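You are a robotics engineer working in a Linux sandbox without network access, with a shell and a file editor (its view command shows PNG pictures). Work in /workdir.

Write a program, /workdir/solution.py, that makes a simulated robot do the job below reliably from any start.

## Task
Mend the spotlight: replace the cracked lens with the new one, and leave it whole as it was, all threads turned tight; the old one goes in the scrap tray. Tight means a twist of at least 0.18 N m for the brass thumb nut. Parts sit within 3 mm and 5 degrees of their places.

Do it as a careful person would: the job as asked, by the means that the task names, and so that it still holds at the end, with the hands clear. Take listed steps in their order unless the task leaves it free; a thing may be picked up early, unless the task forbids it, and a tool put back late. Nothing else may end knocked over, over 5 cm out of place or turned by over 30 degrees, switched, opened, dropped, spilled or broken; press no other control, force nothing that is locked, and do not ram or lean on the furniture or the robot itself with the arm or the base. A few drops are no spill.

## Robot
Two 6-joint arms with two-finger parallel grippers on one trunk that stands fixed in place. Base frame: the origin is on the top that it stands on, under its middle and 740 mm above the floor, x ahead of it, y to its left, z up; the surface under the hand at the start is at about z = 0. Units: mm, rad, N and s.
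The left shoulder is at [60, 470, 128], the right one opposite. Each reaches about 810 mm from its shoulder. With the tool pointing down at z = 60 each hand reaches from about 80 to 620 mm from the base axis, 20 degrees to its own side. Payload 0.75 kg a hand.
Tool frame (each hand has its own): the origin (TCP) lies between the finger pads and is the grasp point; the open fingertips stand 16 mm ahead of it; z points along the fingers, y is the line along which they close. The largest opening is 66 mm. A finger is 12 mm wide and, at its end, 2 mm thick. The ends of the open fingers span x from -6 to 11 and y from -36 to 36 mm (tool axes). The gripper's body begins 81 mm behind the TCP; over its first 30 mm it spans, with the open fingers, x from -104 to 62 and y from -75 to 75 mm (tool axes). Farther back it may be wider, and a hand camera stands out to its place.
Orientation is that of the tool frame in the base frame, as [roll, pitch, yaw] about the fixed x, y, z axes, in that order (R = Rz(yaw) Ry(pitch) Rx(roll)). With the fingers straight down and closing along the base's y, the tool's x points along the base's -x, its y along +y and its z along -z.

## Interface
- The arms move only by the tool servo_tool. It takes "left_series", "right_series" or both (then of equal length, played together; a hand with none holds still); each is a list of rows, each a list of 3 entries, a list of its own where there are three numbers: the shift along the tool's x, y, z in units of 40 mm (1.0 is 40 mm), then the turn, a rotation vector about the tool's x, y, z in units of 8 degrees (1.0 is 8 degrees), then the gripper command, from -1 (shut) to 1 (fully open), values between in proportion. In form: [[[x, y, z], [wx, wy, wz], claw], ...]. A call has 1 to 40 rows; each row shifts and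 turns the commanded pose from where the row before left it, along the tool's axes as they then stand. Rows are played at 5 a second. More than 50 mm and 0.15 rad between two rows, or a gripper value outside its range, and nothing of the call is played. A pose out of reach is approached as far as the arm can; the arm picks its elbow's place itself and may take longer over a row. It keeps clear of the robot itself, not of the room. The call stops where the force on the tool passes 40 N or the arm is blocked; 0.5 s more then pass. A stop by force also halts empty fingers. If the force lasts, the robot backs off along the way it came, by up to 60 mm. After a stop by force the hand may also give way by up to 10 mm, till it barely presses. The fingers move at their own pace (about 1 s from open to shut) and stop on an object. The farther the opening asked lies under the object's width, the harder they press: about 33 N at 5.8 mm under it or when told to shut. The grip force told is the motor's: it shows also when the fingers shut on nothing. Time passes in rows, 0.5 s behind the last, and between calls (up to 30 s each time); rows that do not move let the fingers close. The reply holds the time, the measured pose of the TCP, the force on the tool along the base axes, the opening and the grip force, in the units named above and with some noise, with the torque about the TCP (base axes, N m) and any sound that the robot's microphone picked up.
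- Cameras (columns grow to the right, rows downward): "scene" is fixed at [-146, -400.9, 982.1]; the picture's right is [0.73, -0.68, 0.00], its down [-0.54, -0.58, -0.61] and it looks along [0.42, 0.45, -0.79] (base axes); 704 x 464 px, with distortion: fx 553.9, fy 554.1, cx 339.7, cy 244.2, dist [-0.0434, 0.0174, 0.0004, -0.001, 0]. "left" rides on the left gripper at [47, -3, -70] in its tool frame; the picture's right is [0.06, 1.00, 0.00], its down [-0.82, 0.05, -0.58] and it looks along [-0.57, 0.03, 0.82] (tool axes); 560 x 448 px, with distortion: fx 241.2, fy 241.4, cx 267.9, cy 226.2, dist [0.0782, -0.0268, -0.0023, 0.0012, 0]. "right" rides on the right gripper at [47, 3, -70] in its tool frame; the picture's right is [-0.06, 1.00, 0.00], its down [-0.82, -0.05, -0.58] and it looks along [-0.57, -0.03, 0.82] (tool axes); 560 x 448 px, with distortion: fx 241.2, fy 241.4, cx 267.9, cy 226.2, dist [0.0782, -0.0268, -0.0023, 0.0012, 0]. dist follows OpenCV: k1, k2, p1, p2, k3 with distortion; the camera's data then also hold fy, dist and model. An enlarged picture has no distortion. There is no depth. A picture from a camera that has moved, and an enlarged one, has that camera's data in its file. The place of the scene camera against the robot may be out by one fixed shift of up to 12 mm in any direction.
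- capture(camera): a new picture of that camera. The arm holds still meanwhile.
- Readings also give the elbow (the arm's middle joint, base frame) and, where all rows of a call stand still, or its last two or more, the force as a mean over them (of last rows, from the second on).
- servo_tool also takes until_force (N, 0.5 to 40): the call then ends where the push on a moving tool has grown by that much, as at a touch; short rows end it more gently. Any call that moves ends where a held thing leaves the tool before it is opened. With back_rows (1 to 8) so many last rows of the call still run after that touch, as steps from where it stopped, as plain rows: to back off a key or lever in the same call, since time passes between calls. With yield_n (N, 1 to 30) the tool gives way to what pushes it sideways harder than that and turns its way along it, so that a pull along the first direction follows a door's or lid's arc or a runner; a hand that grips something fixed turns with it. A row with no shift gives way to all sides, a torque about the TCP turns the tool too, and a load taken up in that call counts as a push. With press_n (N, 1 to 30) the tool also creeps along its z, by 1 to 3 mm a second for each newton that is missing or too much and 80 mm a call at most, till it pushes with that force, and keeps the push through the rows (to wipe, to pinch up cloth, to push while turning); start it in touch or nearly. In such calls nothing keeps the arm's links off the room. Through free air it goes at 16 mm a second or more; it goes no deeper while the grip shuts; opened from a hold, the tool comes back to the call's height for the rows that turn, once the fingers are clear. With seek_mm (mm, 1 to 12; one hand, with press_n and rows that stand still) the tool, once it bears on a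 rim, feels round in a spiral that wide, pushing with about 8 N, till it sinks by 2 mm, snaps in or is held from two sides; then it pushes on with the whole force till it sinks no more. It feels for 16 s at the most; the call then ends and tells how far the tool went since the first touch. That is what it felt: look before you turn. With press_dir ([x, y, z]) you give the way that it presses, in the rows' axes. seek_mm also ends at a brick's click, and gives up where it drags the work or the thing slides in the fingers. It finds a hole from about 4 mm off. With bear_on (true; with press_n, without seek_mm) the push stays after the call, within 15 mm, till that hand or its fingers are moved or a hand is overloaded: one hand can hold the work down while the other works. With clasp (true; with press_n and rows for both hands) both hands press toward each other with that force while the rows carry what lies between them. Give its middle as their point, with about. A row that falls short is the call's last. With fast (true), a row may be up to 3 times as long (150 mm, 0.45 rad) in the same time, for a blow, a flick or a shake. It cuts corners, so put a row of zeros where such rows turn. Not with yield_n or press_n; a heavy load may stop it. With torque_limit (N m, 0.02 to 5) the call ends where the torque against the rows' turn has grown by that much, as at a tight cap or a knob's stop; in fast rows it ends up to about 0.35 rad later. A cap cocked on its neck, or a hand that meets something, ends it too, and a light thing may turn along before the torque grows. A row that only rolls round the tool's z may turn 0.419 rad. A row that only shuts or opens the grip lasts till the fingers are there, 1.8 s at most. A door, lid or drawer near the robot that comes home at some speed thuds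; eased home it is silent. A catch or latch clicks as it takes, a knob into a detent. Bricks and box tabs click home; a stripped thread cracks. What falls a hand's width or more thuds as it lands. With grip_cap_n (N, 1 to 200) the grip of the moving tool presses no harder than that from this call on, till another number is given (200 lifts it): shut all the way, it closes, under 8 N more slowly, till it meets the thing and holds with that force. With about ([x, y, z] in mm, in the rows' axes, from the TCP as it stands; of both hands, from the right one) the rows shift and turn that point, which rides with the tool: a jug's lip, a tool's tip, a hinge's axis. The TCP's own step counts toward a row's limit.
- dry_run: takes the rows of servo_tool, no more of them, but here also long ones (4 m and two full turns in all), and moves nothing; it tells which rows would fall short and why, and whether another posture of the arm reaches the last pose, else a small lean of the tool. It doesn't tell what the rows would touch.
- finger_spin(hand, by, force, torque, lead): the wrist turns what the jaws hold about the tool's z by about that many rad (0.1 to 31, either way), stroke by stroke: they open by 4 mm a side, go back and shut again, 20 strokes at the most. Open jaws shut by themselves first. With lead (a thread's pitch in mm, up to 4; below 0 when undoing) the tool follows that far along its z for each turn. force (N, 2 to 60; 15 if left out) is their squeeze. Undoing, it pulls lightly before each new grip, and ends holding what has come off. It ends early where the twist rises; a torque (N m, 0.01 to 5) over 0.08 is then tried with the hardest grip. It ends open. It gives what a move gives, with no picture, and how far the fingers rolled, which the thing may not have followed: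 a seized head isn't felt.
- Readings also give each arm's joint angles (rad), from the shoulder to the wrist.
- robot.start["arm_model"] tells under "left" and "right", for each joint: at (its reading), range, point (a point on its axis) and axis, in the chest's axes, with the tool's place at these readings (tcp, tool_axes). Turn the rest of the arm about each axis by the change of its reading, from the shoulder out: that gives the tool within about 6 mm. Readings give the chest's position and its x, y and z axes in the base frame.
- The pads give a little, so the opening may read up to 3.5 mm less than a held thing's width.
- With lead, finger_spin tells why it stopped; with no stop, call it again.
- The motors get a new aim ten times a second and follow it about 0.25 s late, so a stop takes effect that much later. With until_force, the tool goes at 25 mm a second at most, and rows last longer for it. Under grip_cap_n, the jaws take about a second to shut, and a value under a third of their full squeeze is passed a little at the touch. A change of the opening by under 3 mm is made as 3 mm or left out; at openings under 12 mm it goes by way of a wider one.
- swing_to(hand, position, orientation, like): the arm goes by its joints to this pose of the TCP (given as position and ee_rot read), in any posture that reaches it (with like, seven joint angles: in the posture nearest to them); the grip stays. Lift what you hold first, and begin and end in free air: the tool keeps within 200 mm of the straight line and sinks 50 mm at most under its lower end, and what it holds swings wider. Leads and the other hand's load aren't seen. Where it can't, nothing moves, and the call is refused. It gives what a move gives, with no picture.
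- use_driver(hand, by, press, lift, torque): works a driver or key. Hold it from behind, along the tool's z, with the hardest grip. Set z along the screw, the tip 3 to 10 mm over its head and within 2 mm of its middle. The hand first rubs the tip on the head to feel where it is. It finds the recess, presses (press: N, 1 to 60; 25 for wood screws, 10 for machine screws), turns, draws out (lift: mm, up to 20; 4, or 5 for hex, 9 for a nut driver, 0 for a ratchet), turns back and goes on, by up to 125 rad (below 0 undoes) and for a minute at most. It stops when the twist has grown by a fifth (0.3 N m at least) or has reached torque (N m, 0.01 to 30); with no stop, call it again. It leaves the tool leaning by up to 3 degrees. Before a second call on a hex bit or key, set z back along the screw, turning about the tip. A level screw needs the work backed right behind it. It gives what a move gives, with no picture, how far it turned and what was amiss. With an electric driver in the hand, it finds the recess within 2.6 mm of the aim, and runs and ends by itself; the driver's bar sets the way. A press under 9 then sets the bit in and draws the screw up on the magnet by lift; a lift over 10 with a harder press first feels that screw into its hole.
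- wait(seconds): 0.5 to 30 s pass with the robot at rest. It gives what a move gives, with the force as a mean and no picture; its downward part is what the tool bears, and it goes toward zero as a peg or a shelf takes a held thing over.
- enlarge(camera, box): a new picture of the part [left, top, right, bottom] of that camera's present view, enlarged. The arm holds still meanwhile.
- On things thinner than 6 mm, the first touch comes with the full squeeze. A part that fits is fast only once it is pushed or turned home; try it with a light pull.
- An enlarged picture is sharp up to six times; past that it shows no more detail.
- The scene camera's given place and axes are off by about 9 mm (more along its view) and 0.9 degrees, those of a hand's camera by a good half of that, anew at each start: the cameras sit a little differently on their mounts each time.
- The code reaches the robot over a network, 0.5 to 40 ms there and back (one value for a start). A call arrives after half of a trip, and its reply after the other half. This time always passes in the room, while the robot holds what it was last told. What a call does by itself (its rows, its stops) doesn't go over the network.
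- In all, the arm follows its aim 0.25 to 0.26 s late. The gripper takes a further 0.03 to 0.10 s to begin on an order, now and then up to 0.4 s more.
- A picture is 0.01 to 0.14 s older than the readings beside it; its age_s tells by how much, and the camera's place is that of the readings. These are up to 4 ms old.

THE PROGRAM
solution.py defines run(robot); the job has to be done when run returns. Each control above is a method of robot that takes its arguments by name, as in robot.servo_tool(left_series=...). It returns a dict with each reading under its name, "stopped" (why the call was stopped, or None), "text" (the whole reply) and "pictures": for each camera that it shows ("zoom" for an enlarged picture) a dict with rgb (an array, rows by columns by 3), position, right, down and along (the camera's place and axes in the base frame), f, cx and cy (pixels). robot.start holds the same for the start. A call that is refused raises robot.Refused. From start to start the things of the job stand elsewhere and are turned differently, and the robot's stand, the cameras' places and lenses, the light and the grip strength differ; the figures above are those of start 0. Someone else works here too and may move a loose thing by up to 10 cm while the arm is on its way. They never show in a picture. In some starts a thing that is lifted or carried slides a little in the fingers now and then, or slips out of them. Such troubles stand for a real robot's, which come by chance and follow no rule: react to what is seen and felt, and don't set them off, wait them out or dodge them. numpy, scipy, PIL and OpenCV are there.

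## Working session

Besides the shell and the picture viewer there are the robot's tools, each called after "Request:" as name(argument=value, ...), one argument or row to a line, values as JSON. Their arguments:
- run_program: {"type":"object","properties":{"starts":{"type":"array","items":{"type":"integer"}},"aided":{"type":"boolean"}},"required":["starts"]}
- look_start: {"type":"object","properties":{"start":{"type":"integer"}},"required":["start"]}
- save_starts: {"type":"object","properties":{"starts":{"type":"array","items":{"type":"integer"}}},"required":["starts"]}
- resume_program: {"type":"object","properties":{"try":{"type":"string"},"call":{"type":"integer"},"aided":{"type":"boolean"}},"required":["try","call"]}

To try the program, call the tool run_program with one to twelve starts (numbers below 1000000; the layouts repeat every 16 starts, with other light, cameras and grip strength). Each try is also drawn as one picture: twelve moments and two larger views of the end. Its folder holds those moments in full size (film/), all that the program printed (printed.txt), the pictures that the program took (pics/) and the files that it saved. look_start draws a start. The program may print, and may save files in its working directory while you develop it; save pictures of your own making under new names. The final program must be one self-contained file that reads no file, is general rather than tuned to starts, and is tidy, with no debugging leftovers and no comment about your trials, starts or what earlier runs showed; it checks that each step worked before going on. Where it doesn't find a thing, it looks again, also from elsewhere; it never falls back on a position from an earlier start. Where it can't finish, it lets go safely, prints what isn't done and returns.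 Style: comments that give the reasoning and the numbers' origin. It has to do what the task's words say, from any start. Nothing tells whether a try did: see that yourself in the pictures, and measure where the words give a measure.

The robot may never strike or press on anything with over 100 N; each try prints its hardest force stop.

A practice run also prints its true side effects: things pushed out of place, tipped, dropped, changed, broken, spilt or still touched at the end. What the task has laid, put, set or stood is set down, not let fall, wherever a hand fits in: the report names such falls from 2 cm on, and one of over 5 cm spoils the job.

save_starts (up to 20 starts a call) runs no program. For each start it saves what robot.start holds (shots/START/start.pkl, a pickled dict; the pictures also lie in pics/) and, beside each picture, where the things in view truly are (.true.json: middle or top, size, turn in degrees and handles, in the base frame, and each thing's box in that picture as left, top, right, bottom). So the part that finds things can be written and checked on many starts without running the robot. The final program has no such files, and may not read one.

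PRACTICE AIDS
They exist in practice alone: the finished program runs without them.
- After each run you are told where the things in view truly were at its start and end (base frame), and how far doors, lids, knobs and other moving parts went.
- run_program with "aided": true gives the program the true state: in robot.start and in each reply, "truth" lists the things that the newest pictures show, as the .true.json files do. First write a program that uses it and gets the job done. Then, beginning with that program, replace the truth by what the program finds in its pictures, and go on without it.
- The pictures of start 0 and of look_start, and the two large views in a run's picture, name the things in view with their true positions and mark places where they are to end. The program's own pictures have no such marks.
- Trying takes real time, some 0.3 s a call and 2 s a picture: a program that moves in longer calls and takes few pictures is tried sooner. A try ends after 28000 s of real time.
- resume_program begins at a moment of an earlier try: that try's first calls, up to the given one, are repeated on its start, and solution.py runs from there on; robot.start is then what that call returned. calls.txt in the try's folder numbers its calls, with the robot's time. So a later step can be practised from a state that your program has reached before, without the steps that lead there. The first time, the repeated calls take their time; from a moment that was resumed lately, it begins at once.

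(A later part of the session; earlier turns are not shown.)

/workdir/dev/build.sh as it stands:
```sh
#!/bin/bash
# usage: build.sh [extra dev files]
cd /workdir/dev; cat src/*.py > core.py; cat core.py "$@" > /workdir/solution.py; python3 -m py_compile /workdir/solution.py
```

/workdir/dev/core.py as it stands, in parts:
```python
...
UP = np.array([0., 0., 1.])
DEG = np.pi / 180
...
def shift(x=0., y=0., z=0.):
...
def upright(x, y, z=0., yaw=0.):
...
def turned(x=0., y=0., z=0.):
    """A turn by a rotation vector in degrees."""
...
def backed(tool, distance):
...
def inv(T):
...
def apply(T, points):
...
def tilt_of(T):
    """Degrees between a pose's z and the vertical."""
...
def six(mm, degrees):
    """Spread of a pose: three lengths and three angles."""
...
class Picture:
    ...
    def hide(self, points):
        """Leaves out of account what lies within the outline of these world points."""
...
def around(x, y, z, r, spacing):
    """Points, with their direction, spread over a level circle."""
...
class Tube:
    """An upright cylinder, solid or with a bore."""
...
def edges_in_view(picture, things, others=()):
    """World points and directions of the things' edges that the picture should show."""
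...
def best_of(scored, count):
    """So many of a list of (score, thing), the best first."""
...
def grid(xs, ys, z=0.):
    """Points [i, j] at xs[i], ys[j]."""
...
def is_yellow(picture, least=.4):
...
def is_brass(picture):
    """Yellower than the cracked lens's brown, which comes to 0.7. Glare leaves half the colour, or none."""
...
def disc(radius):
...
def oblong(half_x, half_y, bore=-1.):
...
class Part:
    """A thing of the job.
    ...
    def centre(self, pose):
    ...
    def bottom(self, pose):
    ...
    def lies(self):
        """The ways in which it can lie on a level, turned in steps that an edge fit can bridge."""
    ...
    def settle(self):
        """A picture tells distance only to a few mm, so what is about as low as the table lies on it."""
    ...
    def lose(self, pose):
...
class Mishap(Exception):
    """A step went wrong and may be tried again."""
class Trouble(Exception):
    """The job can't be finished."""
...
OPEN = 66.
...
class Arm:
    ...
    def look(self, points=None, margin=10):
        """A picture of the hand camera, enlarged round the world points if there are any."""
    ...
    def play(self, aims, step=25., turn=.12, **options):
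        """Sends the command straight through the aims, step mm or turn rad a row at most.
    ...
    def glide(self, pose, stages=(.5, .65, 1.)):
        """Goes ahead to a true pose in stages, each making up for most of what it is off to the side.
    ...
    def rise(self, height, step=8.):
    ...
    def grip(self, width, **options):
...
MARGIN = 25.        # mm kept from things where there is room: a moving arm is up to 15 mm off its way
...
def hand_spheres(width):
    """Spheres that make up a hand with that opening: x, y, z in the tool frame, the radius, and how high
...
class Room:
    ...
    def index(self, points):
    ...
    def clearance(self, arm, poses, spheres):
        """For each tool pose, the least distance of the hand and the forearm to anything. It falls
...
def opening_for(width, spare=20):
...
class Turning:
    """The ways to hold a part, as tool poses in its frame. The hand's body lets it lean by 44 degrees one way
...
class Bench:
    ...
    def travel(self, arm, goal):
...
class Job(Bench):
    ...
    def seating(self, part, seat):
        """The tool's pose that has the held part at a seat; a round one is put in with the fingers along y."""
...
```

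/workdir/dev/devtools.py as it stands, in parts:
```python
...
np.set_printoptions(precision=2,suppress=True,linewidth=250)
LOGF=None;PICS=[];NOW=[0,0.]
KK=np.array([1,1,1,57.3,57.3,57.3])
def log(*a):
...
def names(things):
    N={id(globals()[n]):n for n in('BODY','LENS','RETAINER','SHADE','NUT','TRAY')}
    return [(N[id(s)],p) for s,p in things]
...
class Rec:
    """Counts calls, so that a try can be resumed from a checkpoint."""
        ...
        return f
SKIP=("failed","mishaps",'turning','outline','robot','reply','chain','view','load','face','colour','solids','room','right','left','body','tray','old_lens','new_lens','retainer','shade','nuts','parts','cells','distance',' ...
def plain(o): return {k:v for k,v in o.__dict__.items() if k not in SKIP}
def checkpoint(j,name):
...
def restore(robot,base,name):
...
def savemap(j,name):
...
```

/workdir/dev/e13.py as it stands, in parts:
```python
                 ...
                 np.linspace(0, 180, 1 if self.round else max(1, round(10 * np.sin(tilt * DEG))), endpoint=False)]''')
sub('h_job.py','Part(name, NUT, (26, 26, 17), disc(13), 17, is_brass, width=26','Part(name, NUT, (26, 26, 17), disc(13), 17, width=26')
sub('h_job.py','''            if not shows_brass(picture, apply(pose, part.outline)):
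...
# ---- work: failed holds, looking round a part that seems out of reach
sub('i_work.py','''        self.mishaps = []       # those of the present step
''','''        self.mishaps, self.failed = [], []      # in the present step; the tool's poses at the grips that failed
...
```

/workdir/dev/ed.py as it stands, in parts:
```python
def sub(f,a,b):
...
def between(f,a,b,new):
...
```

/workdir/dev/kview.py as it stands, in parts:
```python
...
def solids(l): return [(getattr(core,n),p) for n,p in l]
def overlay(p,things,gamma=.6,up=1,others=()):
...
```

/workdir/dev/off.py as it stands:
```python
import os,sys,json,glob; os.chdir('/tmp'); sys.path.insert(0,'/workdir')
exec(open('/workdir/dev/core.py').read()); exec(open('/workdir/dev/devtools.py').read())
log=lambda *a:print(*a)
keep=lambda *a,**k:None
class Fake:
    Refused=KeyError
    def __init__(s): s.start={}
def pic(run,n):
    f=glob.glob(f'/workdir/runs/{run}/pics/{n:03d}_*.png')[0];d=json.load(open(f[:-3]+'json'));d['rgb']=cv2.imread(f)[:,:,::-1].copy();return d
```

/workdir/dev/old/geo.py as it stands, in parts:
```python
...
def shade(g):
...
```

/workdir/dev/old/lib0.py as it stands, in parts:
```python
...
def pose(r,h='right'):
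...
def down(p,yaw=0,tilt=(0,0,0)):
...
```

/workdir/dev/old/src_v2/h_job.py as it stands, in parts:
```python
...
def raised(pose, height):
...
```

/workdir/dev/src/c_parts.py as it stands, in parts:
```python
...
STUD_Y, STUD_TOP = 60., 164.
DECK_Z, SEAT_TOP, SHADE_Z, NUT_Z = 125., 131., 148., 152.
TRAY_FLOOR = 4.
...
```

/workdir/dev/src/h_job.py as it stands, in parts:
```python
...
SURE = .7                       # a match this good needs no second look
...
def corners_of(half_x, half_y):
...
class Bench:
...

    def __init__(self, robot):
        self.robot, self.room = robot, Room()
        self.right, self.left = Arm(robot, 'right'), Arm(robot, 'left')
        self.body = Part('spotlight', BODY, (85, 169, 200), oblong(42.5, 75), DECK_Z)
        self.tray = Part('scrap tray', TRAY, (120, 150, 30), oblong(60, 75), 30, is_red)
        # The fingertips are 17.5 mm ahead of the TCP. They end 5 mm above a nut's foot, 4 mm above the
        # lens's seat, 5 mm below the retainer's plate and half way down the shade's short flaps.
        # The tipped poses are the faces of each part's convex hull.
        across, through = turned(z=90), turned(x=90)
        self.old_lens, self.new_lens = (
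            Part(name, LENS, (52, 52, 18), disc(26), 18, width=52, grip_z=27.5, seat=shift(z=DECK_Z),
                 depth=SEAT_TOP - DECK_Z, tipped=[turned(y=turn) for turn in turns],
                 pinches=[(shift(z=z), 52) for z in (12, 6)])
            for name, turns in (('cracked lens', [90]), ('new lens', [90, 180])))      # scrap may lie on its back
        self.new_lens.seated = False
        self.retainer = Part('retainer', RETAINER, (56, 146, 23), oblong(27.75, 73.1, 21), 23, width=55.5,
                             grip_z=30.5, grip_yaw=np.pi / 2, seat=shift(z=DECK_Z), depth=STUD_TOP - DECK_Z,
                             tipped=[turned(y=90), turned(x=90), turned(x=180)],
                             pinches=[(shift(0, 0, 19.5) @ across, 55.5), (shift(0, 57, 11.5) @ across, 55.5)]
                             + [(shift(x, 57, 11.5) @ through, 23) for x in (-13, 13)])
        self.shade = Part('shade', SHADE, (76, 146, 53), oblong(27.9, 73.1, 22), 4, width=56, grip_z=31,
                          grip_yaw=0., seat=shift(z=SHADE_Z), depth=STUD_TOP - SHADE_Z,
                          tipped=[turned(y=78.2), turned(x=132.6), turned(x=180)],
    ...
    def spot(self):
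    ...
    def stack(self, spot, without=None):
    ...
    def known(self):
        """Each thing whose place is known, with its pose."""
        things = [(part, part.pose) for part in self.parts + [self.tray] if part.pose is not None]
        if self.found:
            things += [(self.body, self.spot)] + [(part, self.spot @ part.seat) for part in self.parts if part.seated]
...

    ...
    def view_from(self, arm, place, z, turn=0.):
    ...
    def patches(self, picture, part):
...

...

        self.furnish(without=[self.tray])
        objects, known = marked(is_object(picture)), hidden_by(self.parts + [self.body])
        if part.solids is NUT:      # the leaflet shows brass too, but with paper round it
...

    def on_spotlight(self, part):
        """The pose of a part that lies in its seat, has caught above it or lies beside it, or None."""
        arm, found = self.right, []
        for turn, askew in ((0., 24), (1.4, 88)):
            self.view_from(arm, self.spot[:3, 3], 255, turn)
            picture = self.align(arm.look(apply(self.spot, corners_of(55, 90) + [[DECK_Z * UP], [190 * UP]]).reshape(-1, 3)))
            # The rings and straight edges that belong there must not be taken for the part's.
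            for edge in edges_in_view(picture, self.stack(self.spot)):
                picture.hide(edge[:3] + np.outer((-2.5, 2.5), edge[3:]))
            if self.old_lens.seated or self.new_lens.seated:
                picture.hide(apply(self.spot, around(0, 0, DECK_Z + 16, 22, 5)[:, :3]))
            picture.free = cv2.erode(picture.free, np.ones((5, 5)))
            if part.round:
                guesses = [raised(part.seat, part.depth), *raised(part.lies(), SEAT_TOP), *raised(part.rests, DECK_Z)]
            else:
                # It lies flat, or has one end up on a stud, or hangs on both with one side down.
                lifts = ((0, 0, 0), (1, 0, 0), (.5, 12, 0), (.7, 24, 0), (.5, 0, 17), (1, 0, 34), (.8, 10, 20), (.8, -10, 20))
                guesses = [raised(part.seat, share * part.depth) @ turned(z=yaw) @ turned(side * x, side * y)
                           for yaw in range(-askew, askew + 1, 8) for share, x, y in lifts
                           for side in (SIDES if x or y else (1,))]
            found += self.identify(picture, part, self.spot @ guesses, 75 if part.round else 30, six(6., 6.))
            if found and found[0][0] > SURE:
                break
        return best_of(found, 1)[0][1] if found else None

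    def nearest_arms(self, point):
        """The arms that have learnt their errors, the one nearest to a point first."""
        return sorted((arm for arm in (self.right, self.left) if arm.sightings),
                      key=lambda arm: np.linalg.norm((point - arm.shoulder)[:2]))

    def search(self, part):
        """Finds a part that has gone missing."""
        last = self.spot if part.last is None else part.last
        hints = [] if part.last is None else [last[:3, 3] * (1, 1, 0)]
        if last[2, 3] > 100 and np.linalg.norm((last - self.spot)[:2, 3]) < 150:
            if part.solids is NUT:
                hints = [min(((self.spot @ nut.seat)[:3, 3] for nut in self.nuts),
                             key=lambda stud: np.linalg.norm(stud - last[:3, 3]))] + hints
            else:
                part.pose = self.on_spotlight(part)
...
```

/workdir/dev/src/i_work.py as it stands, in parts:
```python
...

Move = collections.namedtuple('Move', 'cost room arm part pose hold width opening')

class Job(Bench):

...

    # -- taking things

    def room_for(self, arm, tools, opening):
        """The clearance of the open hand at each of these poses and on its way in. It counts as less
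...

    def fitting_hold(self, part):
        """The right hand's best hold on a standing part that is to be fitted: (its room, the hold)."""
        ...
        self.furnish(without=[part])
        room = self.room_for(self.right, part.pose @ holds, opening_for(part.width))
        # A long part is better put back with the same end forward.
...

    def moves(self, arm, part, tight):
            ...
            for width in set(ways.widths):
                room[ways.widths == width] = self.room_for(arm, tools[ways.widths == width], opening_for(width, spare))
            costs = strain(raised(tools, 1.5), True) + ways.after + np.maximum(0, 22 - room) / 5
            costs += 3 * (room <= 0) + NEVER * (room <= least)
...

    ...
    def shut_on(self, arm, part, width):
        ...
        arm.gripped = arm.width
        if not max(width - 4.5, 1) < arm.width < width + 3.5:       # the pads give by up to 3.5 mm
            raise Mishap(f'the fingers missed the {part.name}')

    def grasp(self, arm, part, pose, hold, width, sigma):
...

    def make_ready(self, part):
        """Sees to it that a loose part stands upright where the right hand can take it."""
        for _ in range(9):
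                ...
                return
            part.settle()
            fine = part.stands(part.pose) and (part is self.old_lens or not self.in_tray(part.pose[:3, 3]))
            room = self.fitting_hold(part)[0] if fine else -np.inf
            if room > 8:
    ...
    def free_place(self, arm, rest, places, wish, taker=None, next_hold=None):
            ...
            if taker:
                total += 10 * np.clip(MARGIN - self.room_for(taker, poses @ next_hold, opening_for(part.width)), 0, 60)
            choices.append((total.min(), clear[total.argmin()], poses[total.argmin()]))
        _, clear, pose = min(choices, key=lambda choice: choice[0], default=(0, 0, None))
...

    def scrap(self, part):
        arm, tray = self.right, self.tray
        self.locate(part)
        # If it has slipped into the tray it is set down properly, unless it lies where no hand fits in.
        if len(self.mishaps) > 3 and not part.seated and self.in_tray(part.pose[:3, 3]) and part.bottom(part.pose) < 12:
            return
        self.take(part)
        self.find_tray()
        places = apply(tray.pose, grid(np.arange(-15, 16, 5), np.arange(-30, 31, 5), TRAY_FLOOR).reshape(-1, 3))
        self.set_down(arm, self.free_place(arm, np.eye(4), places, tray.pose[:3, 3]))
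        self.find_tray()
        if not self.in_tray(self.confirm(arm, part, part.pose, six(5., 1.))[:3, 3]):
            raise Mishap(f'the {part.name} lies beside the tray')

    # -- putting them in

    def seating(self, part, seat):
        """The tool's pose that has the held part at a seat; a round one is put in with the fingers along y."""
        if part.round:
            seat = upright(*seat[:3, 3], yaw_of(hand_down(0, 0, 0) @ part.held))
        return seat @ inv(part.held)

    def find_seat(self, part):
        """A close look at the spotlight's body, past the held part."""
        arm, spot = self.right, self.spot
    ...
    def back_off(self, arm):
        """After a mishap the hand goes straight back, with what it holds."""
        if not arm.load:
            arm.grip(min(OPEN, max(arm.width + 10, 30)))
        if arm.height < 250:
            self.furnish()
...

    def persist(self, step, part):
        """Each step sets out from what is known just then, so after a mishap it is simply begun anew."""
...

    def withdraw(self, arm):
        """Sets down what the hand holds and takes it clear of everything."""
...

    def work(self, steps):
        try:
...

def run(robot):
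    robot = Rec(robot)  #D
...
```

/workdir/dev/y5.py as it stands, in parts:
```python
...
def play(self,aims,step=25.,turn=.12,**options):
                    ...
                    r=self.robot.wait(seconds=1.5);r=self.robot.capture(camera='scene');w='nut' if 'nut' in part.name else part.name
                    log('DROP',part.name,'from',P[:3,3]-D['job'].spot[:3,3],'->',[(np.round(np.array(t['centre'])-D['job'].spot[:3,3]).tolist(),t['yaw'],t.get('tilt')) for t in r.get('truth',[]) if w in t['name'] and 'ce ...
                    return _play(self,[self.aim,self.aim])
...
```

View /workdir/pics/a.png

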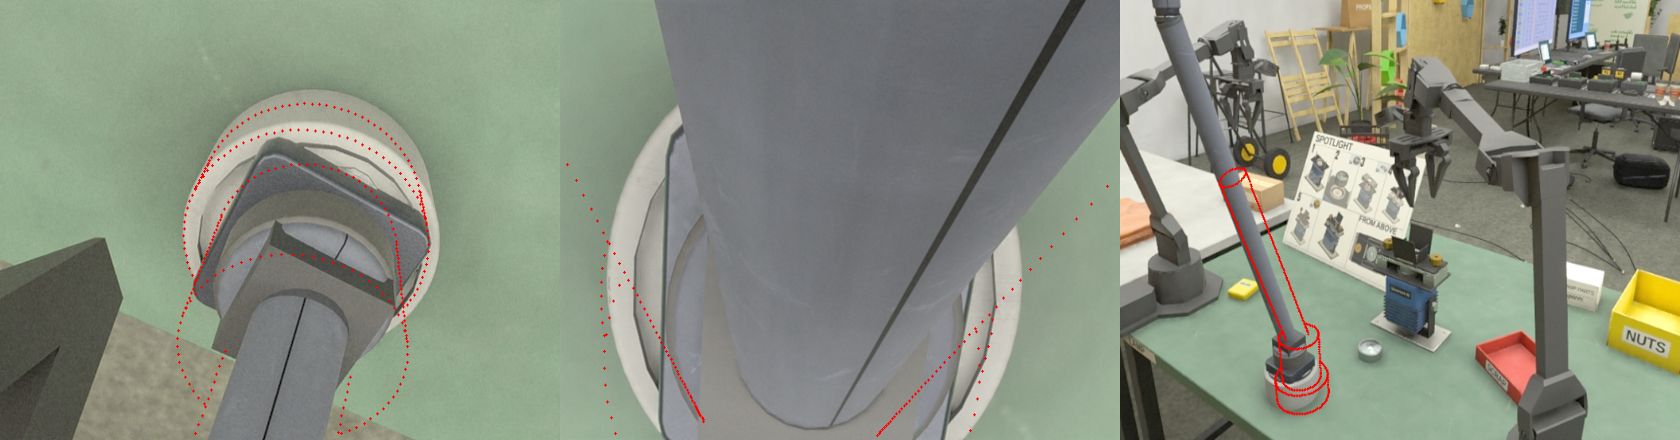

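```bash
cd /workdir/dev; grep -h 'sunk\|pulled' /workdir/runs/0{33,37,39,40}*/log.txt | sed 's/.* w //' | awk '{c[int($1*2+.5)/2]++}END{for(k in c)print k,c[k]}' | sort -n | tr '\n' ';'; cp -r src old/src_v6; cat > e14.py <<'E'
from ed import *
open('src/c_parts.py','a').write('''
# The robot's own trunk, at the origin: a foot, a clamp and a pole that leans back.
TRUNK = [Tube(52, 0, 35), Tube(36, 35, 110), Tube(24, 0, 310, pose=shift(z=100) @ turned(y=-20))]
''')
sub('h_job.py',"""        self.tray = Part('scrap tray'""","""        self.trunk = Part('trunk', TRUNK, (104, 104, 390), disc(52), 35)
        self.tray = Part('scrap tray'""")
sub('h_job.py',"""        things = [(part, part.pose) for part in self.parts + [self.tray] if part.pose is not None]
""","""        things = [(self.trunk, np.eye(4))]
        things += [(part, part.pose) for part in self.parts + [self.tray] if part.pose is not None]
""")
sub('h_job.py',"hidden_by(self.parts + [self.body])","hidden_by(self.parts + [self.body, self.trunk])")
between('h_job.py',"    def on_spotlight(self, part):","    def nearest_arms(",'''    def on_spotlight(self, part):
        """The pose of a part that lies in its seat, has caught above it or lies beside it, or None."""
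        arm, found = self.right, []
        for turn, askew in ((0., 24), (1.4, 88)):
            self.view_from(arm, self.spot[:3, 3], 255, turn)
            picture = arm.look(apply(self.spot, corners_of(55, 90) + [[DECK_Z * UP], [190 * UP]]).reshape(-1, 3))
            self.align(picture)
            if part.round:      # in or on its seat; the empty seat's own rings score up to 0.6
                guesses = [raised(self.spot @ part.seat, height) for height in (0, 3, 6)]
                found += [find for find in self.identify(picture, part, guesses, 7, six(4., 6.)) if find[0] > .65]
                if found:
                    break
            # The rings and straight edges that belong there must not be taken for the part's.
            for edge in edges_in_view(picture, self.stack(self.spot)):
                picture.hide(edge[:3] + np.outer((-2.5, 2.5), edge[3:]))
            if self.old_lens.seated or self.new_lens.seated:
                picture.hide(apply(self.spot, around(0, 0, DECK_Z + 16, 22, 5)[:, :3]))
            picture.free = cv2.erode(picture.free, np.ones((5, 5)))
            if part.round:
                guesses = [raised(part.seat, part.depth), *raised(part.lies(), SEAT_TOP), *raised(part.rests, DECK_Z)]
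            else:
                # It lies flat, or has one end up on a stud, or hangs on both with one side down.
                lifts = ((0, 0, 0), (1, 0, 0), (.5, 12, 0), (.7, 24, 0), (.5, 0, 17), (1, 0, 34), (.8, 10, 20),
                         (.8, -10, 20))
                guesses = [raised(part.seat, share * part.depth) @ turned(z=yaw) @ turned(side * x, side * y)
                           for yaw in range(-askew, askew + 1, 8) for share, x, y in lifts
                           for side in (SIDES if x or y else (1,))]
            found += self.identify(picture, part, self.spot @ guesses, 75 if part.round else 30, six(6., 6.))
            if not found and not part.round:
                # Or it hangs over the edge, hooked on one stud.
                guesses = [shift(0, side * STUD_Y, z) @ turned(z=yaw) @ turned(x=side * tilt) @ turned(y=cant)
                           for side in SIDES for z in (105, 120, 135) for yaw in range(-80, 81, 10)
                           for tilt in (-15, -30, -45) for cant in (-15, 0, 15)]
                found += self.identify(picture, part, self.spot @ guesses, 45, six(8., 8.))
            if found and best_of(found, 1)[0][0] > SURE:
                break
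        return best_of(found, 1)[0][1] if found else None

''')
between('i_work.py',"    def __init__(self, robot):","    # -- taking things",'''    def __init__(self, robot):
        super().__init__(robot)
        self.turning = {part: Turning(part) for part in self.parts}
        self.mishaps, self.failed = 0, []       # in the present step; the tool's poses at the grips that failed
        cover = [self.shade, self.retainer]
        check = Step('see that the {} lies in the scrap tray', self.check_scrap, self.old_lens)
        self.to_do = [Step('find the {}', lambda _: self.survey(), self.body),
                      Step('bring the {} within reach', self.make_ready, self.new_lens),
                      *map(self.removal, self.nuts + cover + [self.old_lens]), check,
                      *map(self.mounting, [self.new_lens] + cover[::-1] + self.nuts), check]

    def removal(self, part):
        if part is self.old_lens:
            return Step('put the {} in the scrap tray', self.scrap, part)
        return Step('take the {} off', self.park, part)

    def mounting(self, part):
        if part in self.nuts:
            return Step('put the {} on and tighten it', self.fasten, part)
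        return Step('put the {} in its place', self.fit, part)

''')
sub('i_work.py',"Move = collections","Step = collections.namedtuple('Step', 'words do part')\nMove = collections")
between('i_work.py',"    def room_for(self","    def fitting_hold",'''    def room_for(self, arm, tools, opening, width):
        """The clearance of the hand at each of these poses: on its way in, open, and shut to that width.
        It counts as less where a grip within about 30 mm and 20 degrees has failed."""
        room = np.min([self.room.clearance(arm, backed(tools, back), hand_spheres(apart))
                       for back, apart in ((65, opening), (35, opening), (0, opening), (0, width))], axis=0)
        return room - sum(12 * (np.linalg.norm((tools - tool) * (60, 60, 60, 1), axis=(1, 2)) < 40)
                          for tool in self.failed)

''')
sub('i_work.py',"part.pose @ holds, opening_for(part.width))","part.pose @ holds, opening_for(part.width), part.width)")
sub('i_work.py',"""                room[ways.widths == width] = self.room_for(arm, tools[ways.widths == width], opening_for(width, spare))
""","""                alike = ways.widths == width
                room[alike] = self.room_for(arm, tools[alike], opening_for(width, spare), width)
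""")
sub('i_work.py',"""                total += 10 * np.clip(MARGIN - self.room_for(taker, poses @ next_hold, opening_for(part.width)), 0, 60)
""","""                room = self.room_for(taker, poses @ next_hold, opening_for(part.width), part.width)
                total += 10 * np.clip(MARGIN - room, 0, 60)
""")
sub('i_work.py',"""        if not max(width - 4.5, 1) < arm.width < width + 3.5:       # the pads give by up to 3.5 mm
            raise Mishap(f'the fingers missed the {part.name}')
""","""        # The pads give by up to 3.5 mm, most on what is round. A wall of the tray caught with it adds 3 mm.
        if not max(width - 4.5, 1) < arm.width < width + (.3 if part.round and width == part.width else 2.3):
            raise Mishap(f'the fingers have no clean grip on the {part.name}')
""")
sub('i_work.py',"""            part.settle()
""","""            part.settle()
            self.uncover(part)
""")
sub('i_work.py',"""    def make_ready(self, part):
""",'''    def uncover(self, part):
        """No fingers fit between the shade's flaps, so for a nut that has fallen there the shade comes off."""
        x, y, z = apply(inv(self.spot), part.centre(part.pose))
        if part in self.nuts and self.shade.seated and oblong(30, 26)(x, y) and z > DECK_Z:
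            in_the_way = [other for other in self.nuts + [self.shade] if other.seated]
            self.to_do[:0] = [*map(self.removal, in_the_way + [part]),
                              *map(self.mounting, in_the_way[::-1] if self.new_lens.seated else ())]
            raise Mishap(f"the {part.name} lies between the shade's flaps")

    def make_ready(self, part):
''')
between('i_work.py',"    def scrap(self, part):","    # -- putting them in",'''    def scrap(self, part):
        arm, tray = self.right, self.tray
        self.locate(part)
        # If it has slipped into the tray it is set down properly, unless it lies where no hand fits in.
        if self.mishaps > 3 and not part.seated and self.lies_in_tray(part, part.pose):
            return
        self.take(part)
        self.find_tray()
        places = apply(tray.pose, grid(np.arange(-15, 16, 5), np.arange(-30, 31, 5), TRAY_FLOOR).reshape(-1, 3))
        self.set_down(arm, self.free_place(arm, np.eye(4), places, tray.pose[:3, 3]))

    def lies_in_tray(self, part, pose):
        return self.in_tray(part.centre(pose)) and part.bottom(pose) < TRAY_FLOOR + 8

    def check_scrap(self, part):
        self.locate(part)
        self.find_tray()
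        if not (self.in_tray(part.centre(part.pose))
                and self.lies_in_tray(part, self.confirm(self.right, part, part.pose, six(5., 1.)))):
            part.lose(part.pose)
            self.to_do.insert(0, self.removal(part))
            raise Mishap(f"the {part.name} isn't in the tray")

''')
sub('i_work.py',"""        if not arm.load:
            arm.grip(min(OPEN, max(arm.width + 10, 30)))
""","""        if not arm.load and arm.claw == -1:
            arm.grip(max(arm.width + 10, 30))
""")
between('i_work.py',"    def persist(self","    def withdraw(",'')
between('i_work.py',"    def work(self, steps):",None,'''    def work(self):
        """Each step sets out from what is known just then, so after a mishap it is simply begun anew."""
        patience = 40       # mishaps in all; 10 in one step end it too
        while self.to_do:
            step = self.to_do[0]
            log('STEP', step.words.format(step.part.name))  #D
            try:
                for arm in (self.left, self.right) if self.mishaps else ():
                    self.back_off(arm)
                step.do(step.part)
                del self.to_do[0]
                self.mishaps, self.failed = 0, []
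                checkpoint(self, f's{len(self.to_do)}')  #D
                len(self.to_do) == 13 and savemap(self, 'map')  #D
            except (Mishap, self.robot.Refused) as mishap:
                log('MISHAP', mishap)  #D
                self.mishaps, patience = self.mishaps + 1, patience - 1
                if self.mishaps == 10 or not patience:
                    raise Trouble(mishap) from None
                print(f'Trying again: {mishap}.')


def run(robot):
    robot = Rec(robot)  #D
    job = Job(robot)
    JOB[:] = [job]  #D
    try:
        job.work()
        print('The spotlight is mended.')
    except Trouble as trouble:
        log('TROUBLE', trouble)  #D
        print(f'Stopped: {trouble}. Not done:', '; '.join(words.format(part.name) for words, _, part in job.to_do))
    finally:
        for arm in (job.left, job.right):
            job.withdraw(arm)
    log('END')  #D
''')
s=open('devtools.py').read()
s=s.replace("'NUT','TRAY')","'NUT','TRAY','TRUNK')").replace('SKIP=("failed"','SKIP=("to_do","trunk","failed"').replace("LOGF=None;","JOB=[];LOGF=None;")
open('devtools.py','w').write(s)
s=open('y5.py').read()
s=s[:s.index('def run(robot)')].replace("D['job']","JOB[0]")
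open('y5.py','w').write(s)
E
python3 e14.py; ./build.sh devtools.py y5.py; cat y6.py y7.py y8.py | cut -c1-260
```

```text
22.5 251;23 318;24 20;24.5 24;29 1;

# practice only: drops parts onto all sorts of things and has them recovered
def drop(j,part,rng):
    arm=j.right;j.take(part)
    for _ in range(20):
        targets=[(p,q) for p,q in j.known()]
        p,q=targets[rng.integers(len(targets))];a=rng.uniform(0,6.28)
        xy=q[:2,3]+rng.uniform(.3,1.3)*(min(p.size[:2])/2+(0 if rng.random()<.6 else 50))*np.array([np.cos(a),np.sin(a)])
        j.furnish();goal=None
        for z in np.arange(rng.uniform(60,200),330,15):
            g=arm.rolled((*xy,z),rng.uniform(-1.5,1.5))@turned(y=rng.uniform(-12,12))
            if j.room.clearance(arm,[g],j.spheres(arm))[0]>14:goal=g;break
        if goal is not None:break
    j.travel(arm,goal);P=arm.tool@part.held
    arm.claw=float(np.clip(2*(arm.gripped+12)/OPEN-1,-1,1));arm.play([arm.aim]*2);arm.load=None;part.lose(P);arm.grip(0)
    j.robot.wait(seconds=1.5);r=j.robot.capture(camera='scene');w='nut' if 'nut' in part.name else part.name
    log('DROP',part.name,'over',p.name,P[:3,3].round(),'->',[(t['centre'],t['yaw'],t.get('tilt')) for t in r.get('truth',[]) if w in t['name'] and 'centre' in t])
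    j.back_off(arm)
def run(robot):
    j=restore(robot,BASE,CK);rng=np.random.default_rng(SEED);ok=0
    for n in range(COUNT):
        part=eval(PARTS[n%len(PARTS)])
        try:
            j.persist(lambda p:drop(j,p,rng),part);checkpoint(j,f'd{n}')
            j.persist(j.park,part);truth(j,part);ok+=1
        except Trouble as e:
            log('TROUBLE',e);PARTS[n%len(PARTS)]=PARTS[(n+1)%len(PARTS)]
    log('END',ok,'of',COUNT);print('recovered',ok,'of',COUNT)
BASE,CK,PARTS='030_start36','d4',['j.retainer','j.nuts[1]']


def run(robot):
    j=restore(robot,BASE,CK)
    for name in PARTS:
        part=eval(name)
        try:
            j.persist(j.park,part);truth(j,part);print('recovered',name)
        except Trouble as e:
            log('TROUBLE',e);print('trouble',name,e)
```

```bash
cd /workdir/dev; cat > y10.py <<'E'


# practice only: scripted drops over the spotlight
def scripted(j,part,xyz,yaw=0.):
    arm=j.right;goal=j.seating(part,j.spot@upright(*xyz,yaw*DEG))
    j.travel(arm,raised(goal,30));arm.glide(goal);P=arm.tool@part.held
    arm.claw=float(np.clip(2*(arm.gripped+8)/OPEN-1,-1,1));arm.play([arm.aim]*2);arm.load=None;part.lose(P)
    j.robot.wait(seconds=1.5);arm.rise(arm.height+30);arm.grip(0);r=j.robot.capture(camera='scene');w='nut' if 'nut' in part.name else part.name
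    log('DROP',part.name,'from',P[:3,3]-j.spot[:3,3],'->',[(np.round(np.array(t['centre'])-j.spot[:3,3]).tolist(),t['yaw'],t.get('tilt')) for t in r.get('truth',[]) if w in t['name'] and 'centre' in t])
    raise Mishap('scripted drop')
_take=Job.take;PLAN={}
def take(j,part):
    _take(j,part)
    if not PLAN:
        g=np.random.default_rng(int(j.robot.start['pictures']['scene']['rgb'].astype(np.int64).sum()));n=lambda s:g.normal()*s
        c=[(('right nut',False),((n(4),n(4),205),)),(('left nut',False),((n(4),n(4),205),)),(('right nut',True),((n(4),n(4),205),)),(('left nut',True),((n(4),n(4),205),))]
        PLAN.update([c[g.integers(4)],(('cracked lens',False),((n(4),n(4),140),)),(('new lens',False),((n(4),n(4),145),)),
                     (('retainer',bool(g.integers(2))),((n(6),g.choice([-1,1])*g.uniform(15,60),185),n(10))),('x',0)])
    key=(part.name,j.new_lens.seated)
    if key in PLAN:scripted(j,part,*PLAN.pop(key))
Job.take=take
E
./build.sh devtools.py y10.py; cat > t61.py <<'E'
exec(open('/workdir/dev/t53.py').read().split('def distinct')[0])
log=lambda *a:print(*a)
run='040_start102';j=restore(Fake(),run,'s7');part=j.retainer;part.seated=False;part.pose=None
for k in(22,24):
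    d,p=K(run,k);t=time.time()
    guesses = [shift(0, side * STUD_Y, z) @ turned(z=yaw) @ turned(x=side * tilt) @ turned(y=cant)
                           for side in SIDES for z in (105, 120, 135) for yaw in range(-80, 81, 10)
                           for tilt in (-15, -30, -45) for cant in (-15, 0, 15)]
    f=j.identify(p,part,j.spot@guesses,45,six(8.,8.));print(time.time()-t,[(s,apply(inv(j.spot),part.centre(P)),tilt_of(P)) for s,P in f])
E
python3 t61.py
```

```text
  identify retainer 918 [(0.88, 103, 47, [2.7, 8.4, 0.0, 0.0]), (0.88, 103, 33, [3.6, 8.2, 0.0, 0.0]), (0.88, 103, 33, [3.6, 8.2, 0.0, 0.0]), (0.87, 103, 30, [-2.1, 11.4, 0.0, 0.0])] [ 293.35 -154.08  123.34] 39
7.233109474182129 [(np.float64(0.8778511557376284), array([ -2.09, -67.1 , 123.34]), np.float64(38.5470587059603))]
  identify retainer 918 [(0.77, 143, 33, [2.5, 8.1, 0.0, 0.0]), (0.48, 146, 30, [5.1, 8.4, 0.1, 0.0]), (0.48, 145, 33, [-4.8, 6.1, 0.1, 0.0]), (0.37, 139, 30, [-6.4, 4.7, 0.1, 0.0])] [ 293.99 -153.81  122.73] 39
6.437274694442749 [(np.float64(0.7726292909273422), array([ -1.46, -66.82, 122.73]), np.float64(39.0019829386693))]
```

Request:
run_program(
  starts=[113,114,115,116,117,118],
  aided=true,
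)

```text
start 113: the program ran to its end; ended at 1484 s after 927 calls; force stops 0; side effects: none; picture: runs/041_start113/film.png
truly, at the start (base frame, mm): new lens middle [295.0, 115.0, 9.0], turned -91.0 degrees; lens retainer middle [290.0, -80.0, 137.0], turned -90.0 degrees; light shade middle [290.0, -80.0, 174.0], turned -90.0 degrees; brass thumb nut middle [290.0, -20.0, 160.0], turned -90.0 degrees; brass thumb nut middle [290.0, -140.0, 160.0], turned -90.0 degrees; cracked lens middle [290.0, -80.0, 134.0], turned -90.0 degrees; scrap tray top [467.0, -253.0, 4.0], turned -115.0 degrees; scrap tray middle [467.0, -253.0, 15.0], turned -115.0 degrees
truly, at the end (base frame, mm): new lens middle [289.0, -80.0, 134.0], turned 35.0 degrees; lens retainer middle [289.0, -80.0, 137.0], turned -90.0 degrees; light shade middle [291.0, -79.0, 174.0], turned -90.0 degrees; brass thumb nut middle [290.0, -20.0, 161.0], turned 105.0 degrees; brass thumb nut middle [290.0, -140.0, 161.0], turned -88.0 degrees; cracked lens middle [467.0, -252.0, 13.0], turned 96.0 degrees; scrap tray top [467.0, -253.0, 4.0], turned -115.0 degrees; scrap tray middle [467.0, -253.0, 15.0], turned -115.0 degrees
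Trying again: scripted drop.
Trying again: the fingers have no clean grip on the cracked lens.
Trying again: scripted drop.
Trying again: scripted drop.
Trying again: scripted drop.
Trying again: the right nut lies between the shade's flaps.
The spotlight is mended.

start 114: the program ran to its end; ended at 1156 s after 759 calls; force stops 0; side effects: none; picture: runs/041_start114/film.png
truly, at the start (base frame, mm): new lens middle [154.0, -2.0, 9.0], turned 41.0 degrees; lens retainer middle [290.0, -80.0, 137.0], turned -90.0 degrees; light shade middle [290.0, -80.0, 174.0], turned -90.0 degrees; brass thumb nut middle [290.0, -20.0, 160.0], turned -90.0 degrees; brass thumb nut middle [290.0, -140.0, 160.0], turned -90.0 degrees; cracked lens middle [290.0, -80.0, 134.0], turned -90.0 degrees; scrap tray top [449.0, -336.0, 4.0], turned -99.0 degrees; stopwatch middle [160.0, 340.0, 9.0], turned -78.0 degrees; scrap tray middle [449.0, -336.0, 15.0], turned -99.0 degrees; leaflet middle [555.0, 238.0, 133.0], turned -110.0 degrees
truly, at the end (base frame, mm): new lens middle [290.0, -79.0, 134.0], turned -44.0 degrees; lens retainer middle [289.0, -81.0, 137.0], turned -90.0 degrees; light shade middle [290.0, -79.0, 174.0], turned -90.0 degrees; brass thumb nut middle [290.0, -20.0, 160.0], turned 80.0 degrees; brass thumb nut middle [290.0, -140.0, 160.0], turned 55.0 degrees; cracked lens middle [451.0, -338.0, 13.0], turned -22.0 degrees; scrap tray top [449.0, -336.0, 4.0], turned -99.0 degrees; stopwatch middle [160.0, 340.0, 9.0], turned -78.0 degrees; scrap tray middle [449.0, -336.0, 15.0], turned -99.0 degrees; leaflet middle [555.0, 238.0, 133.0], turned -110.0 degrees
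Trying again: scripted drop.
Trying again: scripted drop.
Trying again: scripted drop.
Trying again: scripted drop.
Trying again: the right nut lies between the shade's flaps.
The spotlight is mended.

start 115: the program ran to its end; ended at 1844 s after 1020 calls; force stops 0; side effects: none; picture: runs/041_start115/film.png
truly, at the start (base frame, mm): new lens middle [144.0, -21.0, 9.0], turned -130.0 degrees; lens retainer middle [290.0, -80.0, 137.0], turned -90.0 degrees; light shade middle [290.0, -80.0, 174.0], turned -90.0 degrees; brass thumb nut middle [290.0, -20.0, 160.0], turned -90.0 degrees; brass thumb nut middle [290.0, -140.0, 160.0], turned -90.0 degrees; cracked lens middle [290.0, -80.0, 134.0], turned -90.0 degrees; scrap tray top [247.0, -292.0, 4.0], turned -96.0 degrees; scrap tray middle [247.0, -292.0, 15.0], turned -96.0 degrees; leaflet middle [461.0, 282.0, 133.0], turned -94.0 degrees; stopwatch middle [160.0, 340.0, 9.0], turned -78.0 degrees
truly, at the end (base frame, mm): new lens middle [290.0, -80.0, 134.0], turned 157.0 degrees; lens retainer middle [295.0, -458.0, 12.0], turned 165.0 degrees; light shade middle [370.0, -280.0, 26.0], turned -91.0 degrees; brass thumb nut middle [147.0, -233.0, 9.0], turned 112.0 degrees; brass thumb nut middle [147.0, -172.0, 9.0], turned -104.0 degrees; cracked lens middle [243.0, -291.0, 13.0], turned -76.0 degrees; scrap tray top [247.0, -292.0, 4.0], turned -96.0 degrees; scrap tray middle [247.0, -292.0, 15.0], turned -96.0 degrees; leaflet middle [461.0, 282.0, 133.0], turned -94.0 degrees; stopwatch middle [160.0, 340.0, 9.0], turned -78.0 degrees
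Trying again: scripted drop.
Trying again: the right nut lies between the shade's flaps.
Trying again: scripted drop.
Trying again: scripted drop.
Trying again: scripted drop.
Looking from where the hand is: the right hand has no free way.
Looking from where the hand is: the right hand has no free way.
Looking from where the hand is: the right hand has no free way.
Looking from where the hand is: the right arm can't get there.
Looking from where the hand is: the right arm can't get there.
Looking from where the hand is: the right arm can't get there.
Looking from where the hand is: the right arm can't get there.
Looking from where the hand is: the right arm can't get there.
Looking from where the hand is: the right arm can't get there.
Looking from where the hand is: the right arm can't get there.
Looking from where the hand is: the right arm can't get there.
Looking from where the hand is: the right hand has no free way.
Looking from where the hand is: the right hand has no free way.
Looking from where the hand is: the right hand has no free way.
Stopped: the new lens is nowhere to be seen. Not done: put the new lens in its place; put the retainer in its place; put the shade in its place; put the right nut on and tighten it; put the left nut on and tighten it; see that the cracked lens lies in the scrap tray

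start 116: the program ran to its end; ended at 1422 s after 724 calls; force stops 0; side effects: none; picture: runs/041_start116/film.png
truly, at the start (base frame, mm): new lens middle [168.0, 29.0, 9.0], turned 120.0 degrees; lens retainer middle [290.0, -80.0, 137.0], turned -90.0 degrees; light shade middle [290.0, -80.0, 174.0], turned -90.0 degrees; brass thumb nut middle [290.0, -20.0, 160.0], turned -90.0 degrees; brass thumb nut middle [290.0, -140.0, 160.0], turned -90.0 degrees; cracked lens middle [290.0, -80.0, 134.0], turned -90.0 degrees; scrap tray top [386.0, -383.0, 4.0], turned -103.0 degrees; scrap tray middle [386.0, -383.0, 15.0], turned -103.0 degrees; leaflet middle [497.0, 292.0, 133.0], turned -110.0 degrees; stopwatch middle [160.0, 340.0, 9.0], turned -78.0 degrees
truly, at the end (base frame, mm): new lens middle [168.0, 29.0, 9.0], turned 120.0 degrees; lens retainer middle [290.0, -80.0, 137.0], turned -90.0 degrees; light shade middle [98.0, -197.0, 26.0], turned -14.0 degrees; brass thumb nut middle [294.0, -85.0, 155.0], turned 98.0 degrees; brass thumb nut middle [204.0, -270.0, 9.0], turned 163.0 degrees; cracked lens middle [291.0, -80.0, 134.0], turned -90.0 degrees; scrap tray top [386.0, -383.0, 4.0], turned -103.0 degrees; scrap tray middle [386.0, -383.0, 15.0], turned -103.0 degrees; leaflet middle [497.0, 292.0, 133.0], turned -110.0 degrees; stopwatch middle [160.0, 340.0, 9.0], turned -78.0 degrees
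Trying again: scripted drop.
Trying again: the left nut lies between the shade's flaps.
Trying again: the left nut is not where it was.
Looking from where the hand is: the right hand has no free way.
Looking from where the hand is: the right hand has no free way.
Looking from where the hand is: the right hand has no free way.
Stopped: the left nut is nowhere to be seen. Not done: take the left nut off; take the left nut off; take the shade off; take the retainer off; put the cracked lens in the scrap tray; see that the cracked lens lies in the scrap tray; put the new lens in its place; put the retainer in its place; put the shade in its place; put the right nut on and tighten it; put the left nut on and tighten it; see that the cracked lens lies in the scrap tray

start 117: the program ran to its end; ended at 1323 s after 843 calls; force stops 0; side effects: none; picture: runs/041_start117/film.png
truly, at the start (base frame, mm): new lens middle [246.0, -220.0, 9.0], turned -28.0 degrees; lens retainer middle [290.0, -80.0, 137.0], turned -90.0 degrees; light shade middle [290.0, -80.0, 174.0], turned -90.0 degrees; brass thumb nut middle [290.0, -20.0, 160.0], turned -90.0 degrees; brass thumb nut middle [290.0, -140.0, 160.0], turned -90.0 degrees; cracked lens middle [290.0, -80.0, 134.0], turned -90.0 degrees; scrap tray top [490.0, -336.0, 4.0], turned -87.0 degrees; leaflet middle [449.0, 315.0, 133.0], turned -89.0 degrees; stopwatch middle [160.0, 340.0, 9.0], turned -78.0 degrees; scrap tray middle [490.0, -336.0, 15.0], turned -87.0 degrees
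truly, at the end (base frame, mm): new lens middle [290.0, -80.0, 134.0], turned -168.0 degrees; lens retainer middle [290.0, -81.0, 137.0], turned 90.0 degrees; light shade middle [290.0, -79.0, 174.0], turned -90.0 degrees; brass thumb nut middle [290.0, -20.0, 161.0], turned 120.0 degrees; brass thumb nut middle [290.0, -140.0, 161.0], turned 123.0 degrees; cracked lens middle [488.0, -336.0, 13.0], turned -116.0 degrees; scrap tray top [490.0, -336.0, 4.0], turned -87.0 degrees; leaflet middle [449.0, 315.0, 133.0], turned -89.0 degrees; stopwatch middle [160.0, 340.0, 9.0], turned -78.0 degrees; scrap tray middle [490.0, -336.0, 15.0], turned -87.0 degrees
Trying again: scripted drop.
Trying again: the left nut lies between the shade's flaps.
Trying again: the left nut lies the other way up.
Trying again: the left nut lies the other way up.
Trying again: scripted drop.
Trying again: the new lens is not where it was.
Trying again: scripted drop.
Trying again: scripted drop.
The spotlight is mended.

start 118: the program ran to its end; ended at 1365 s after 768 calls; force stops 0; side effects: none; picture: runs/041_start118/film.png
truly, at the start (base frame, mm): new lens middle [175.0, -58.0, 9.0], turned 95.0 degrees; lens retainer middle [290.0, -80.0, 137.0], turned -90.0 degrees; light shade middle [290.0, -80.0, 174.0], turned -90.0 degrees; brass thumb nut middle [290.0, -20.0, 160.0], turned -90.0 degrees; brass thumb nut middle [290.0, -140.0, 160.0], turned -90.0 degrees; cracked lens middle [290.0, -80.0, 134.0], turned -90.0 degrees; scrap tray top [377.0, -350.0, 4.0], turned -95.0 degrees; scrap tray middle [377.0, -350.0, 15.0], turned -95.0 degrees; stopwatch middle [160.0, 340.0, 9.0], turned -78.0 degrees
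truly, at the end (base frame, mm): new lens middle [290.0, -80.0, 134.0], turned 25.0 degrees; lens retainer middle [290.0, -80.0, 137.0], turned 91.0 degrees; light shade middle [289.0, -80.0, 174.0], turned -90.0 degrees; brass thumb nut middle [290.0, -20.0, 161.0], turned -117.0 degrees; brass thumb nut middle [290.0, -140.0, 161.0], turned 77.0 degrees; cracked lens middle [383.0, -350.0, 13.0], turned 108.0 degrees; scrap tray top [377.0, -350.0, 4.0], turned -95.0 degrees; scrap tray middle [377.0, -350.0, 15.0], turned -95.0 degrees; stopwatch middle [160.0, 340.0, 9.0], turned -78.0 degrees
Trying again: scripted drop.
Trying again: the left nut lies between the shade's flaps.
Trying again: the retainer has left the fingers.
Trying again: the retainer is not where it was.
Trying again: scripted drop.
Trying again: scripted drop.
The spotlight is mended.
```

```bash
cd /workdir/dev; ./ld 041_start115 160 2>/dev/null | grep -A8 'DROP new lens'; ./ld 041_start116 160 2>/dev/null | head -24; ./ld 041_start113 160 | grep -B4 'clean grip'; grep -B3 'clean grip' /workdir/runs/041_start113/log.txt | cut -c1-160
```

```text
353 DROP new lens from [  1.8   -1.58 144.36] -> [([4.0, -2.0, 134.0], 157.0, 0)]
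353 MISHAP scripted drop
360  id new lens n3 0.56/126 off[1.1, 2.8, 0.0, 0.0] 2nd 0.55@0 at [286, -83, 136] tilt 3 k46
360  id new lens n30 0.49/77 off[1.4, 1.1, 0.0, 0.0] 2nd 0.46@90 at [282, -86, 158] tilt 91 k47
363  id new lens n3 0.57/137 off[-3.3, 2.0, 0.0, 0.0] 2nd 0.57@0 at [284, -73, 136] tilt 2 k49
363  id new lens n30 0.44/72 off[-2.9, 0.9, 0.0, 0.0] 2nd 0.42@90 at [280, -77, 148] tilt 89 k50
594 # servo_tool {} time: 1024.4 | right hand out of reach, approached as far as the arm can: row 7 (row 7: joint 1 at its end (1 is at the shoulder); short by 
843 # servo_tool {} time: 1498.3 | right hand out of reach, approached as far as the arm can: row 21 (row 21: joint 1 at its end (1 is at the shoulder); short b
939 # servo_tool {} time: 1689.9 | right hand out of reach, approached as far as the arm can: row 2 (row 2: joint 1 at its end (1 is at the shoulder); short by 
== 041_start116
140 DROP left nut from [ -6.37   1.17 204.34] -> [([2.0, 3.0, 155.0], 98.0, 90), ([-88.0, -182.0, 9.0], 163.0, 0)]
140 MISHAP scripted drop
150  id left nut n50 0.24/70 off[-1.2, 2.5, 0.1, 0.5] 2nd 0.23@90 at [298, -96, 162] tilt 48 k13
150  id left nut n396 0.27/66 off[-3.0, 2.6, 0.1, 0.5] 2nd 0.24@180 at [297, -94, 164] tilt 36 k14
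156  id left nut n50 0.22/70 off[0.8, 3.3, 0.1, 0.5] 2nd 0.18@50 at [294, -89, 166] tilt 87 k15
156  id left nut n396 0.28/69 off[3.2, 1.1, 0.1, 0.5] 2nd 0.24@72 at [291, -86, 172] tilt 91 k16
162  id left nut n50 0.25/68 off[-1.6, 2.1, 0.0, 0.5] 2nd 0.21@0 at [297, -94, 162] tilt 51 k17
162  id left nut n396 0.29/61 off[-3.7, 0.9, 0.1, 0.5] 2nd 0.28@54 at [294, -97, 163] tilt 18 k18
168  id left nut n50 0.33/52 off[0.4, 1.4, 0.1, 0.4] 2nd 0.31@90 at [296, -98, 164] tilt 49 k19
168  id left nut n396 0.29/54 off[-0.5, 1.1, 0.1, 0.4] 2nd 0.26@180 at [295, -102, 167] tilt 35 k20
174  id left nut n50 0.21/64 off[1.5, 0.6, 0.1, 0.6] 2nd 0.21@50 at [300, -79, 160] tilt 51 k21
174  id left nut n396 0.24/39 off[1.5, 0.3, 0.3, 0.3] 2nd 0.23@54 at [296, -70, 172] tilt 108 k22
176  id left nut n50 -0.06/50 off[0.8, 0.7, 1.0, 0.0] 2nd -0.24@90 at [312, -164, 164] tilt 51 k23
176  id left nut n396 -0.09/51 off[-3.8, 4.6, 1.0, 0.0] 2nd -0.09@126 at [309, -163, 164] tilt 51 k24
182  id left nut n50 0.35/57 off[-1.1, 2.2, 0.2, 0.3] 2nd 0.35@50 at [294, -93, 161] tilt 49 k25
182  id left nut n396 0.31/58 off[-1.5, 1.4, 0.1, 0.4] 2nd 0.31@144 at [300, -94, 166] tilt 35 k26
200  id left nut n50 0.33/43 off[-1.5, 3.3, 0.2, 0.2] 2nd 0.31@90 at [282, -97, 162] tilt 47 k27
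200  id left nut n396 0.44/47 off[3.8, 1.6, 0.1, 0.2] 2nd 0.33@180 at [289, -102, 171] tilt 37 k28
206  id left nut n50 0.23/71 off[-1.3, 1.7, 0.1, 0.5] 2nd 0.22@50 at [296, -91, 162] tilt 52 k29
206  id left nut n396 0.25/67 off[-3.4, 2.8, 0.1, 0.5] 2nd 0.24@162 at [296, -90, 164] tilt 38 k30
212  id left nut n50 0.28/52 off[-1.6, 3.5, 0.0, 0.4] 2nd 0.26@50 at [303, -89, 162] tilt 53 k31
212  id left nut n396 0.34/51 off[2.1, 3.2, 0.0, 0.3] 2nd 0.34@0 at [300, -104, 169] tilt 39 k32
212 MISHAP the left nut lies between the shade's flaps
242 DROP cracked lens from [  3.83   6.81 136.81] -> [([-0.0, -2.0, 134.0], -85.0, 0)]
242 MISHAP scripted drop
249  id cracked lens n3 0.71/125 off[-5.7, 7.9, 0.0, 0.0] 2nd 0.53@0 at [290, -80, 138] tilt 8 k25
249 move cracked lens right cost 3.6 room 5 open 66.0 tilt 8 lean [ 1.56 -7.72]
261 MISHAP the fingers have no clean grip on the cracked lens
[ 257  421.6]       pic 27 measure cracked lens
[ 257  421.6]   judge 0.128 -0.42
[ 260  424.8]   at grip [-0.29 -0.01 -0.13 -0.01  0.14  0.14]
[ 261  425.8] MISHAP the fingers have no clean grip on the cracked lens
```

```bash
cd /workdir/dev; ./ld 041_start116 130 2>/dev/null | sed -n '25,36p'; cat > t62.py <<'E'
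exec(open('/workdir/dev/t53.py').read().split('def distinct')[0])
rows=[]
for k in map(int,sys.argv[2:]):
    d,p=K(sys.argv[1],k);im=kview.overlay(p,kview.solids(d['things']),.7,1,kview.solids(d['others']));m=np.zeros_like(im);m[is_yellow(p)]=(90,90,0);m[is_brass(p)]=(255,255,0)
    rows.append(np.vstack([cv2.resize(x,(380,300)) for x in(im,m)]))
cv2.imwrite('/workdir/pics/a.png',np.hstack(rows)[:,:,::-1])
E
python3 t62.py 041_start116 13 15 37 39 && echo ok
```

```text
240 move left nut right cost 1.2 room 20 open 46 tilt 37 lean [-6.17  3.67]
244 MISHAP the left nut is not where it was
253  id left nut n50 0.3/80 off[-3.6, 4.6, 0.0, 0.4] 2nd 0.23@50 at [293, -99, 162] tilt 95 k38
253  id left nut n396 0.26/79 off[-2.2, 4.8, 0.0, 0.3] 2nd 0.25@54 at [290, -104, 167] tilt 95 k39
259  id left nut n50 0.18/64 off[1.1, 1.3, 0.1, 0.7] 2nd 0.16@50 at [292, -83, 165] tilt 51 k40
259  id left nut n396 0.19/65 off[0.2, 4.8, 0.1, 0.6] 2nd 0.19@36 at [291, -82, 166] tilt 16 k41
265  id left nut n50 0.3/61 off[2.2, 1.8, 0.0, 0.4] 2nd 0.22@50 at [298, -100, 166] tilt 52 k42
265  id left nut n396 0.37/60 off[4.8, 5.8, 0.0, 0.3] 2nd 0.25@162 at [302, -101, 173] tilt 60 k43
271  id left nut n50 0.22/78 off[-1.3, 1.7, 0.0, 0.5] 2nd 0.2@90 at [293, -95, 164] tilt 88 k44
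271  id left nut n396 0.21/66 off[0.6, 3.1, 0.0, 0.7] 2nd 0.2@90 at [290, -96, 172] tilt 123 k45
277  id left nut n50 0.17/63 off[2.1, 3.7, 0.1, 0.5] 2nd 0.13@90 at [292, -74, 166] tilt 54 k46
277  id left nut n396 0.17/61 off[1.2, 0.7, 0.1, 0.7] 2nd 0.15@54 at [290, -79, 168] tilt 35 k47Traceback (most recent call last):
  File "/workdir/dev/t62.py", line 4, in <module>
    d,p=K(sys.argv[1],k);im=kview.overlay(p,kview.solids(d['things']),.7,1,kview.solids(d['others']));m=np.zeros_like(im);m[is_yellow(p)]=(90,90,0);m[is_brass(p)]=(255,255,0)
                                                                                        ~^^^^^^^^^^
KeyError: 'others'
```

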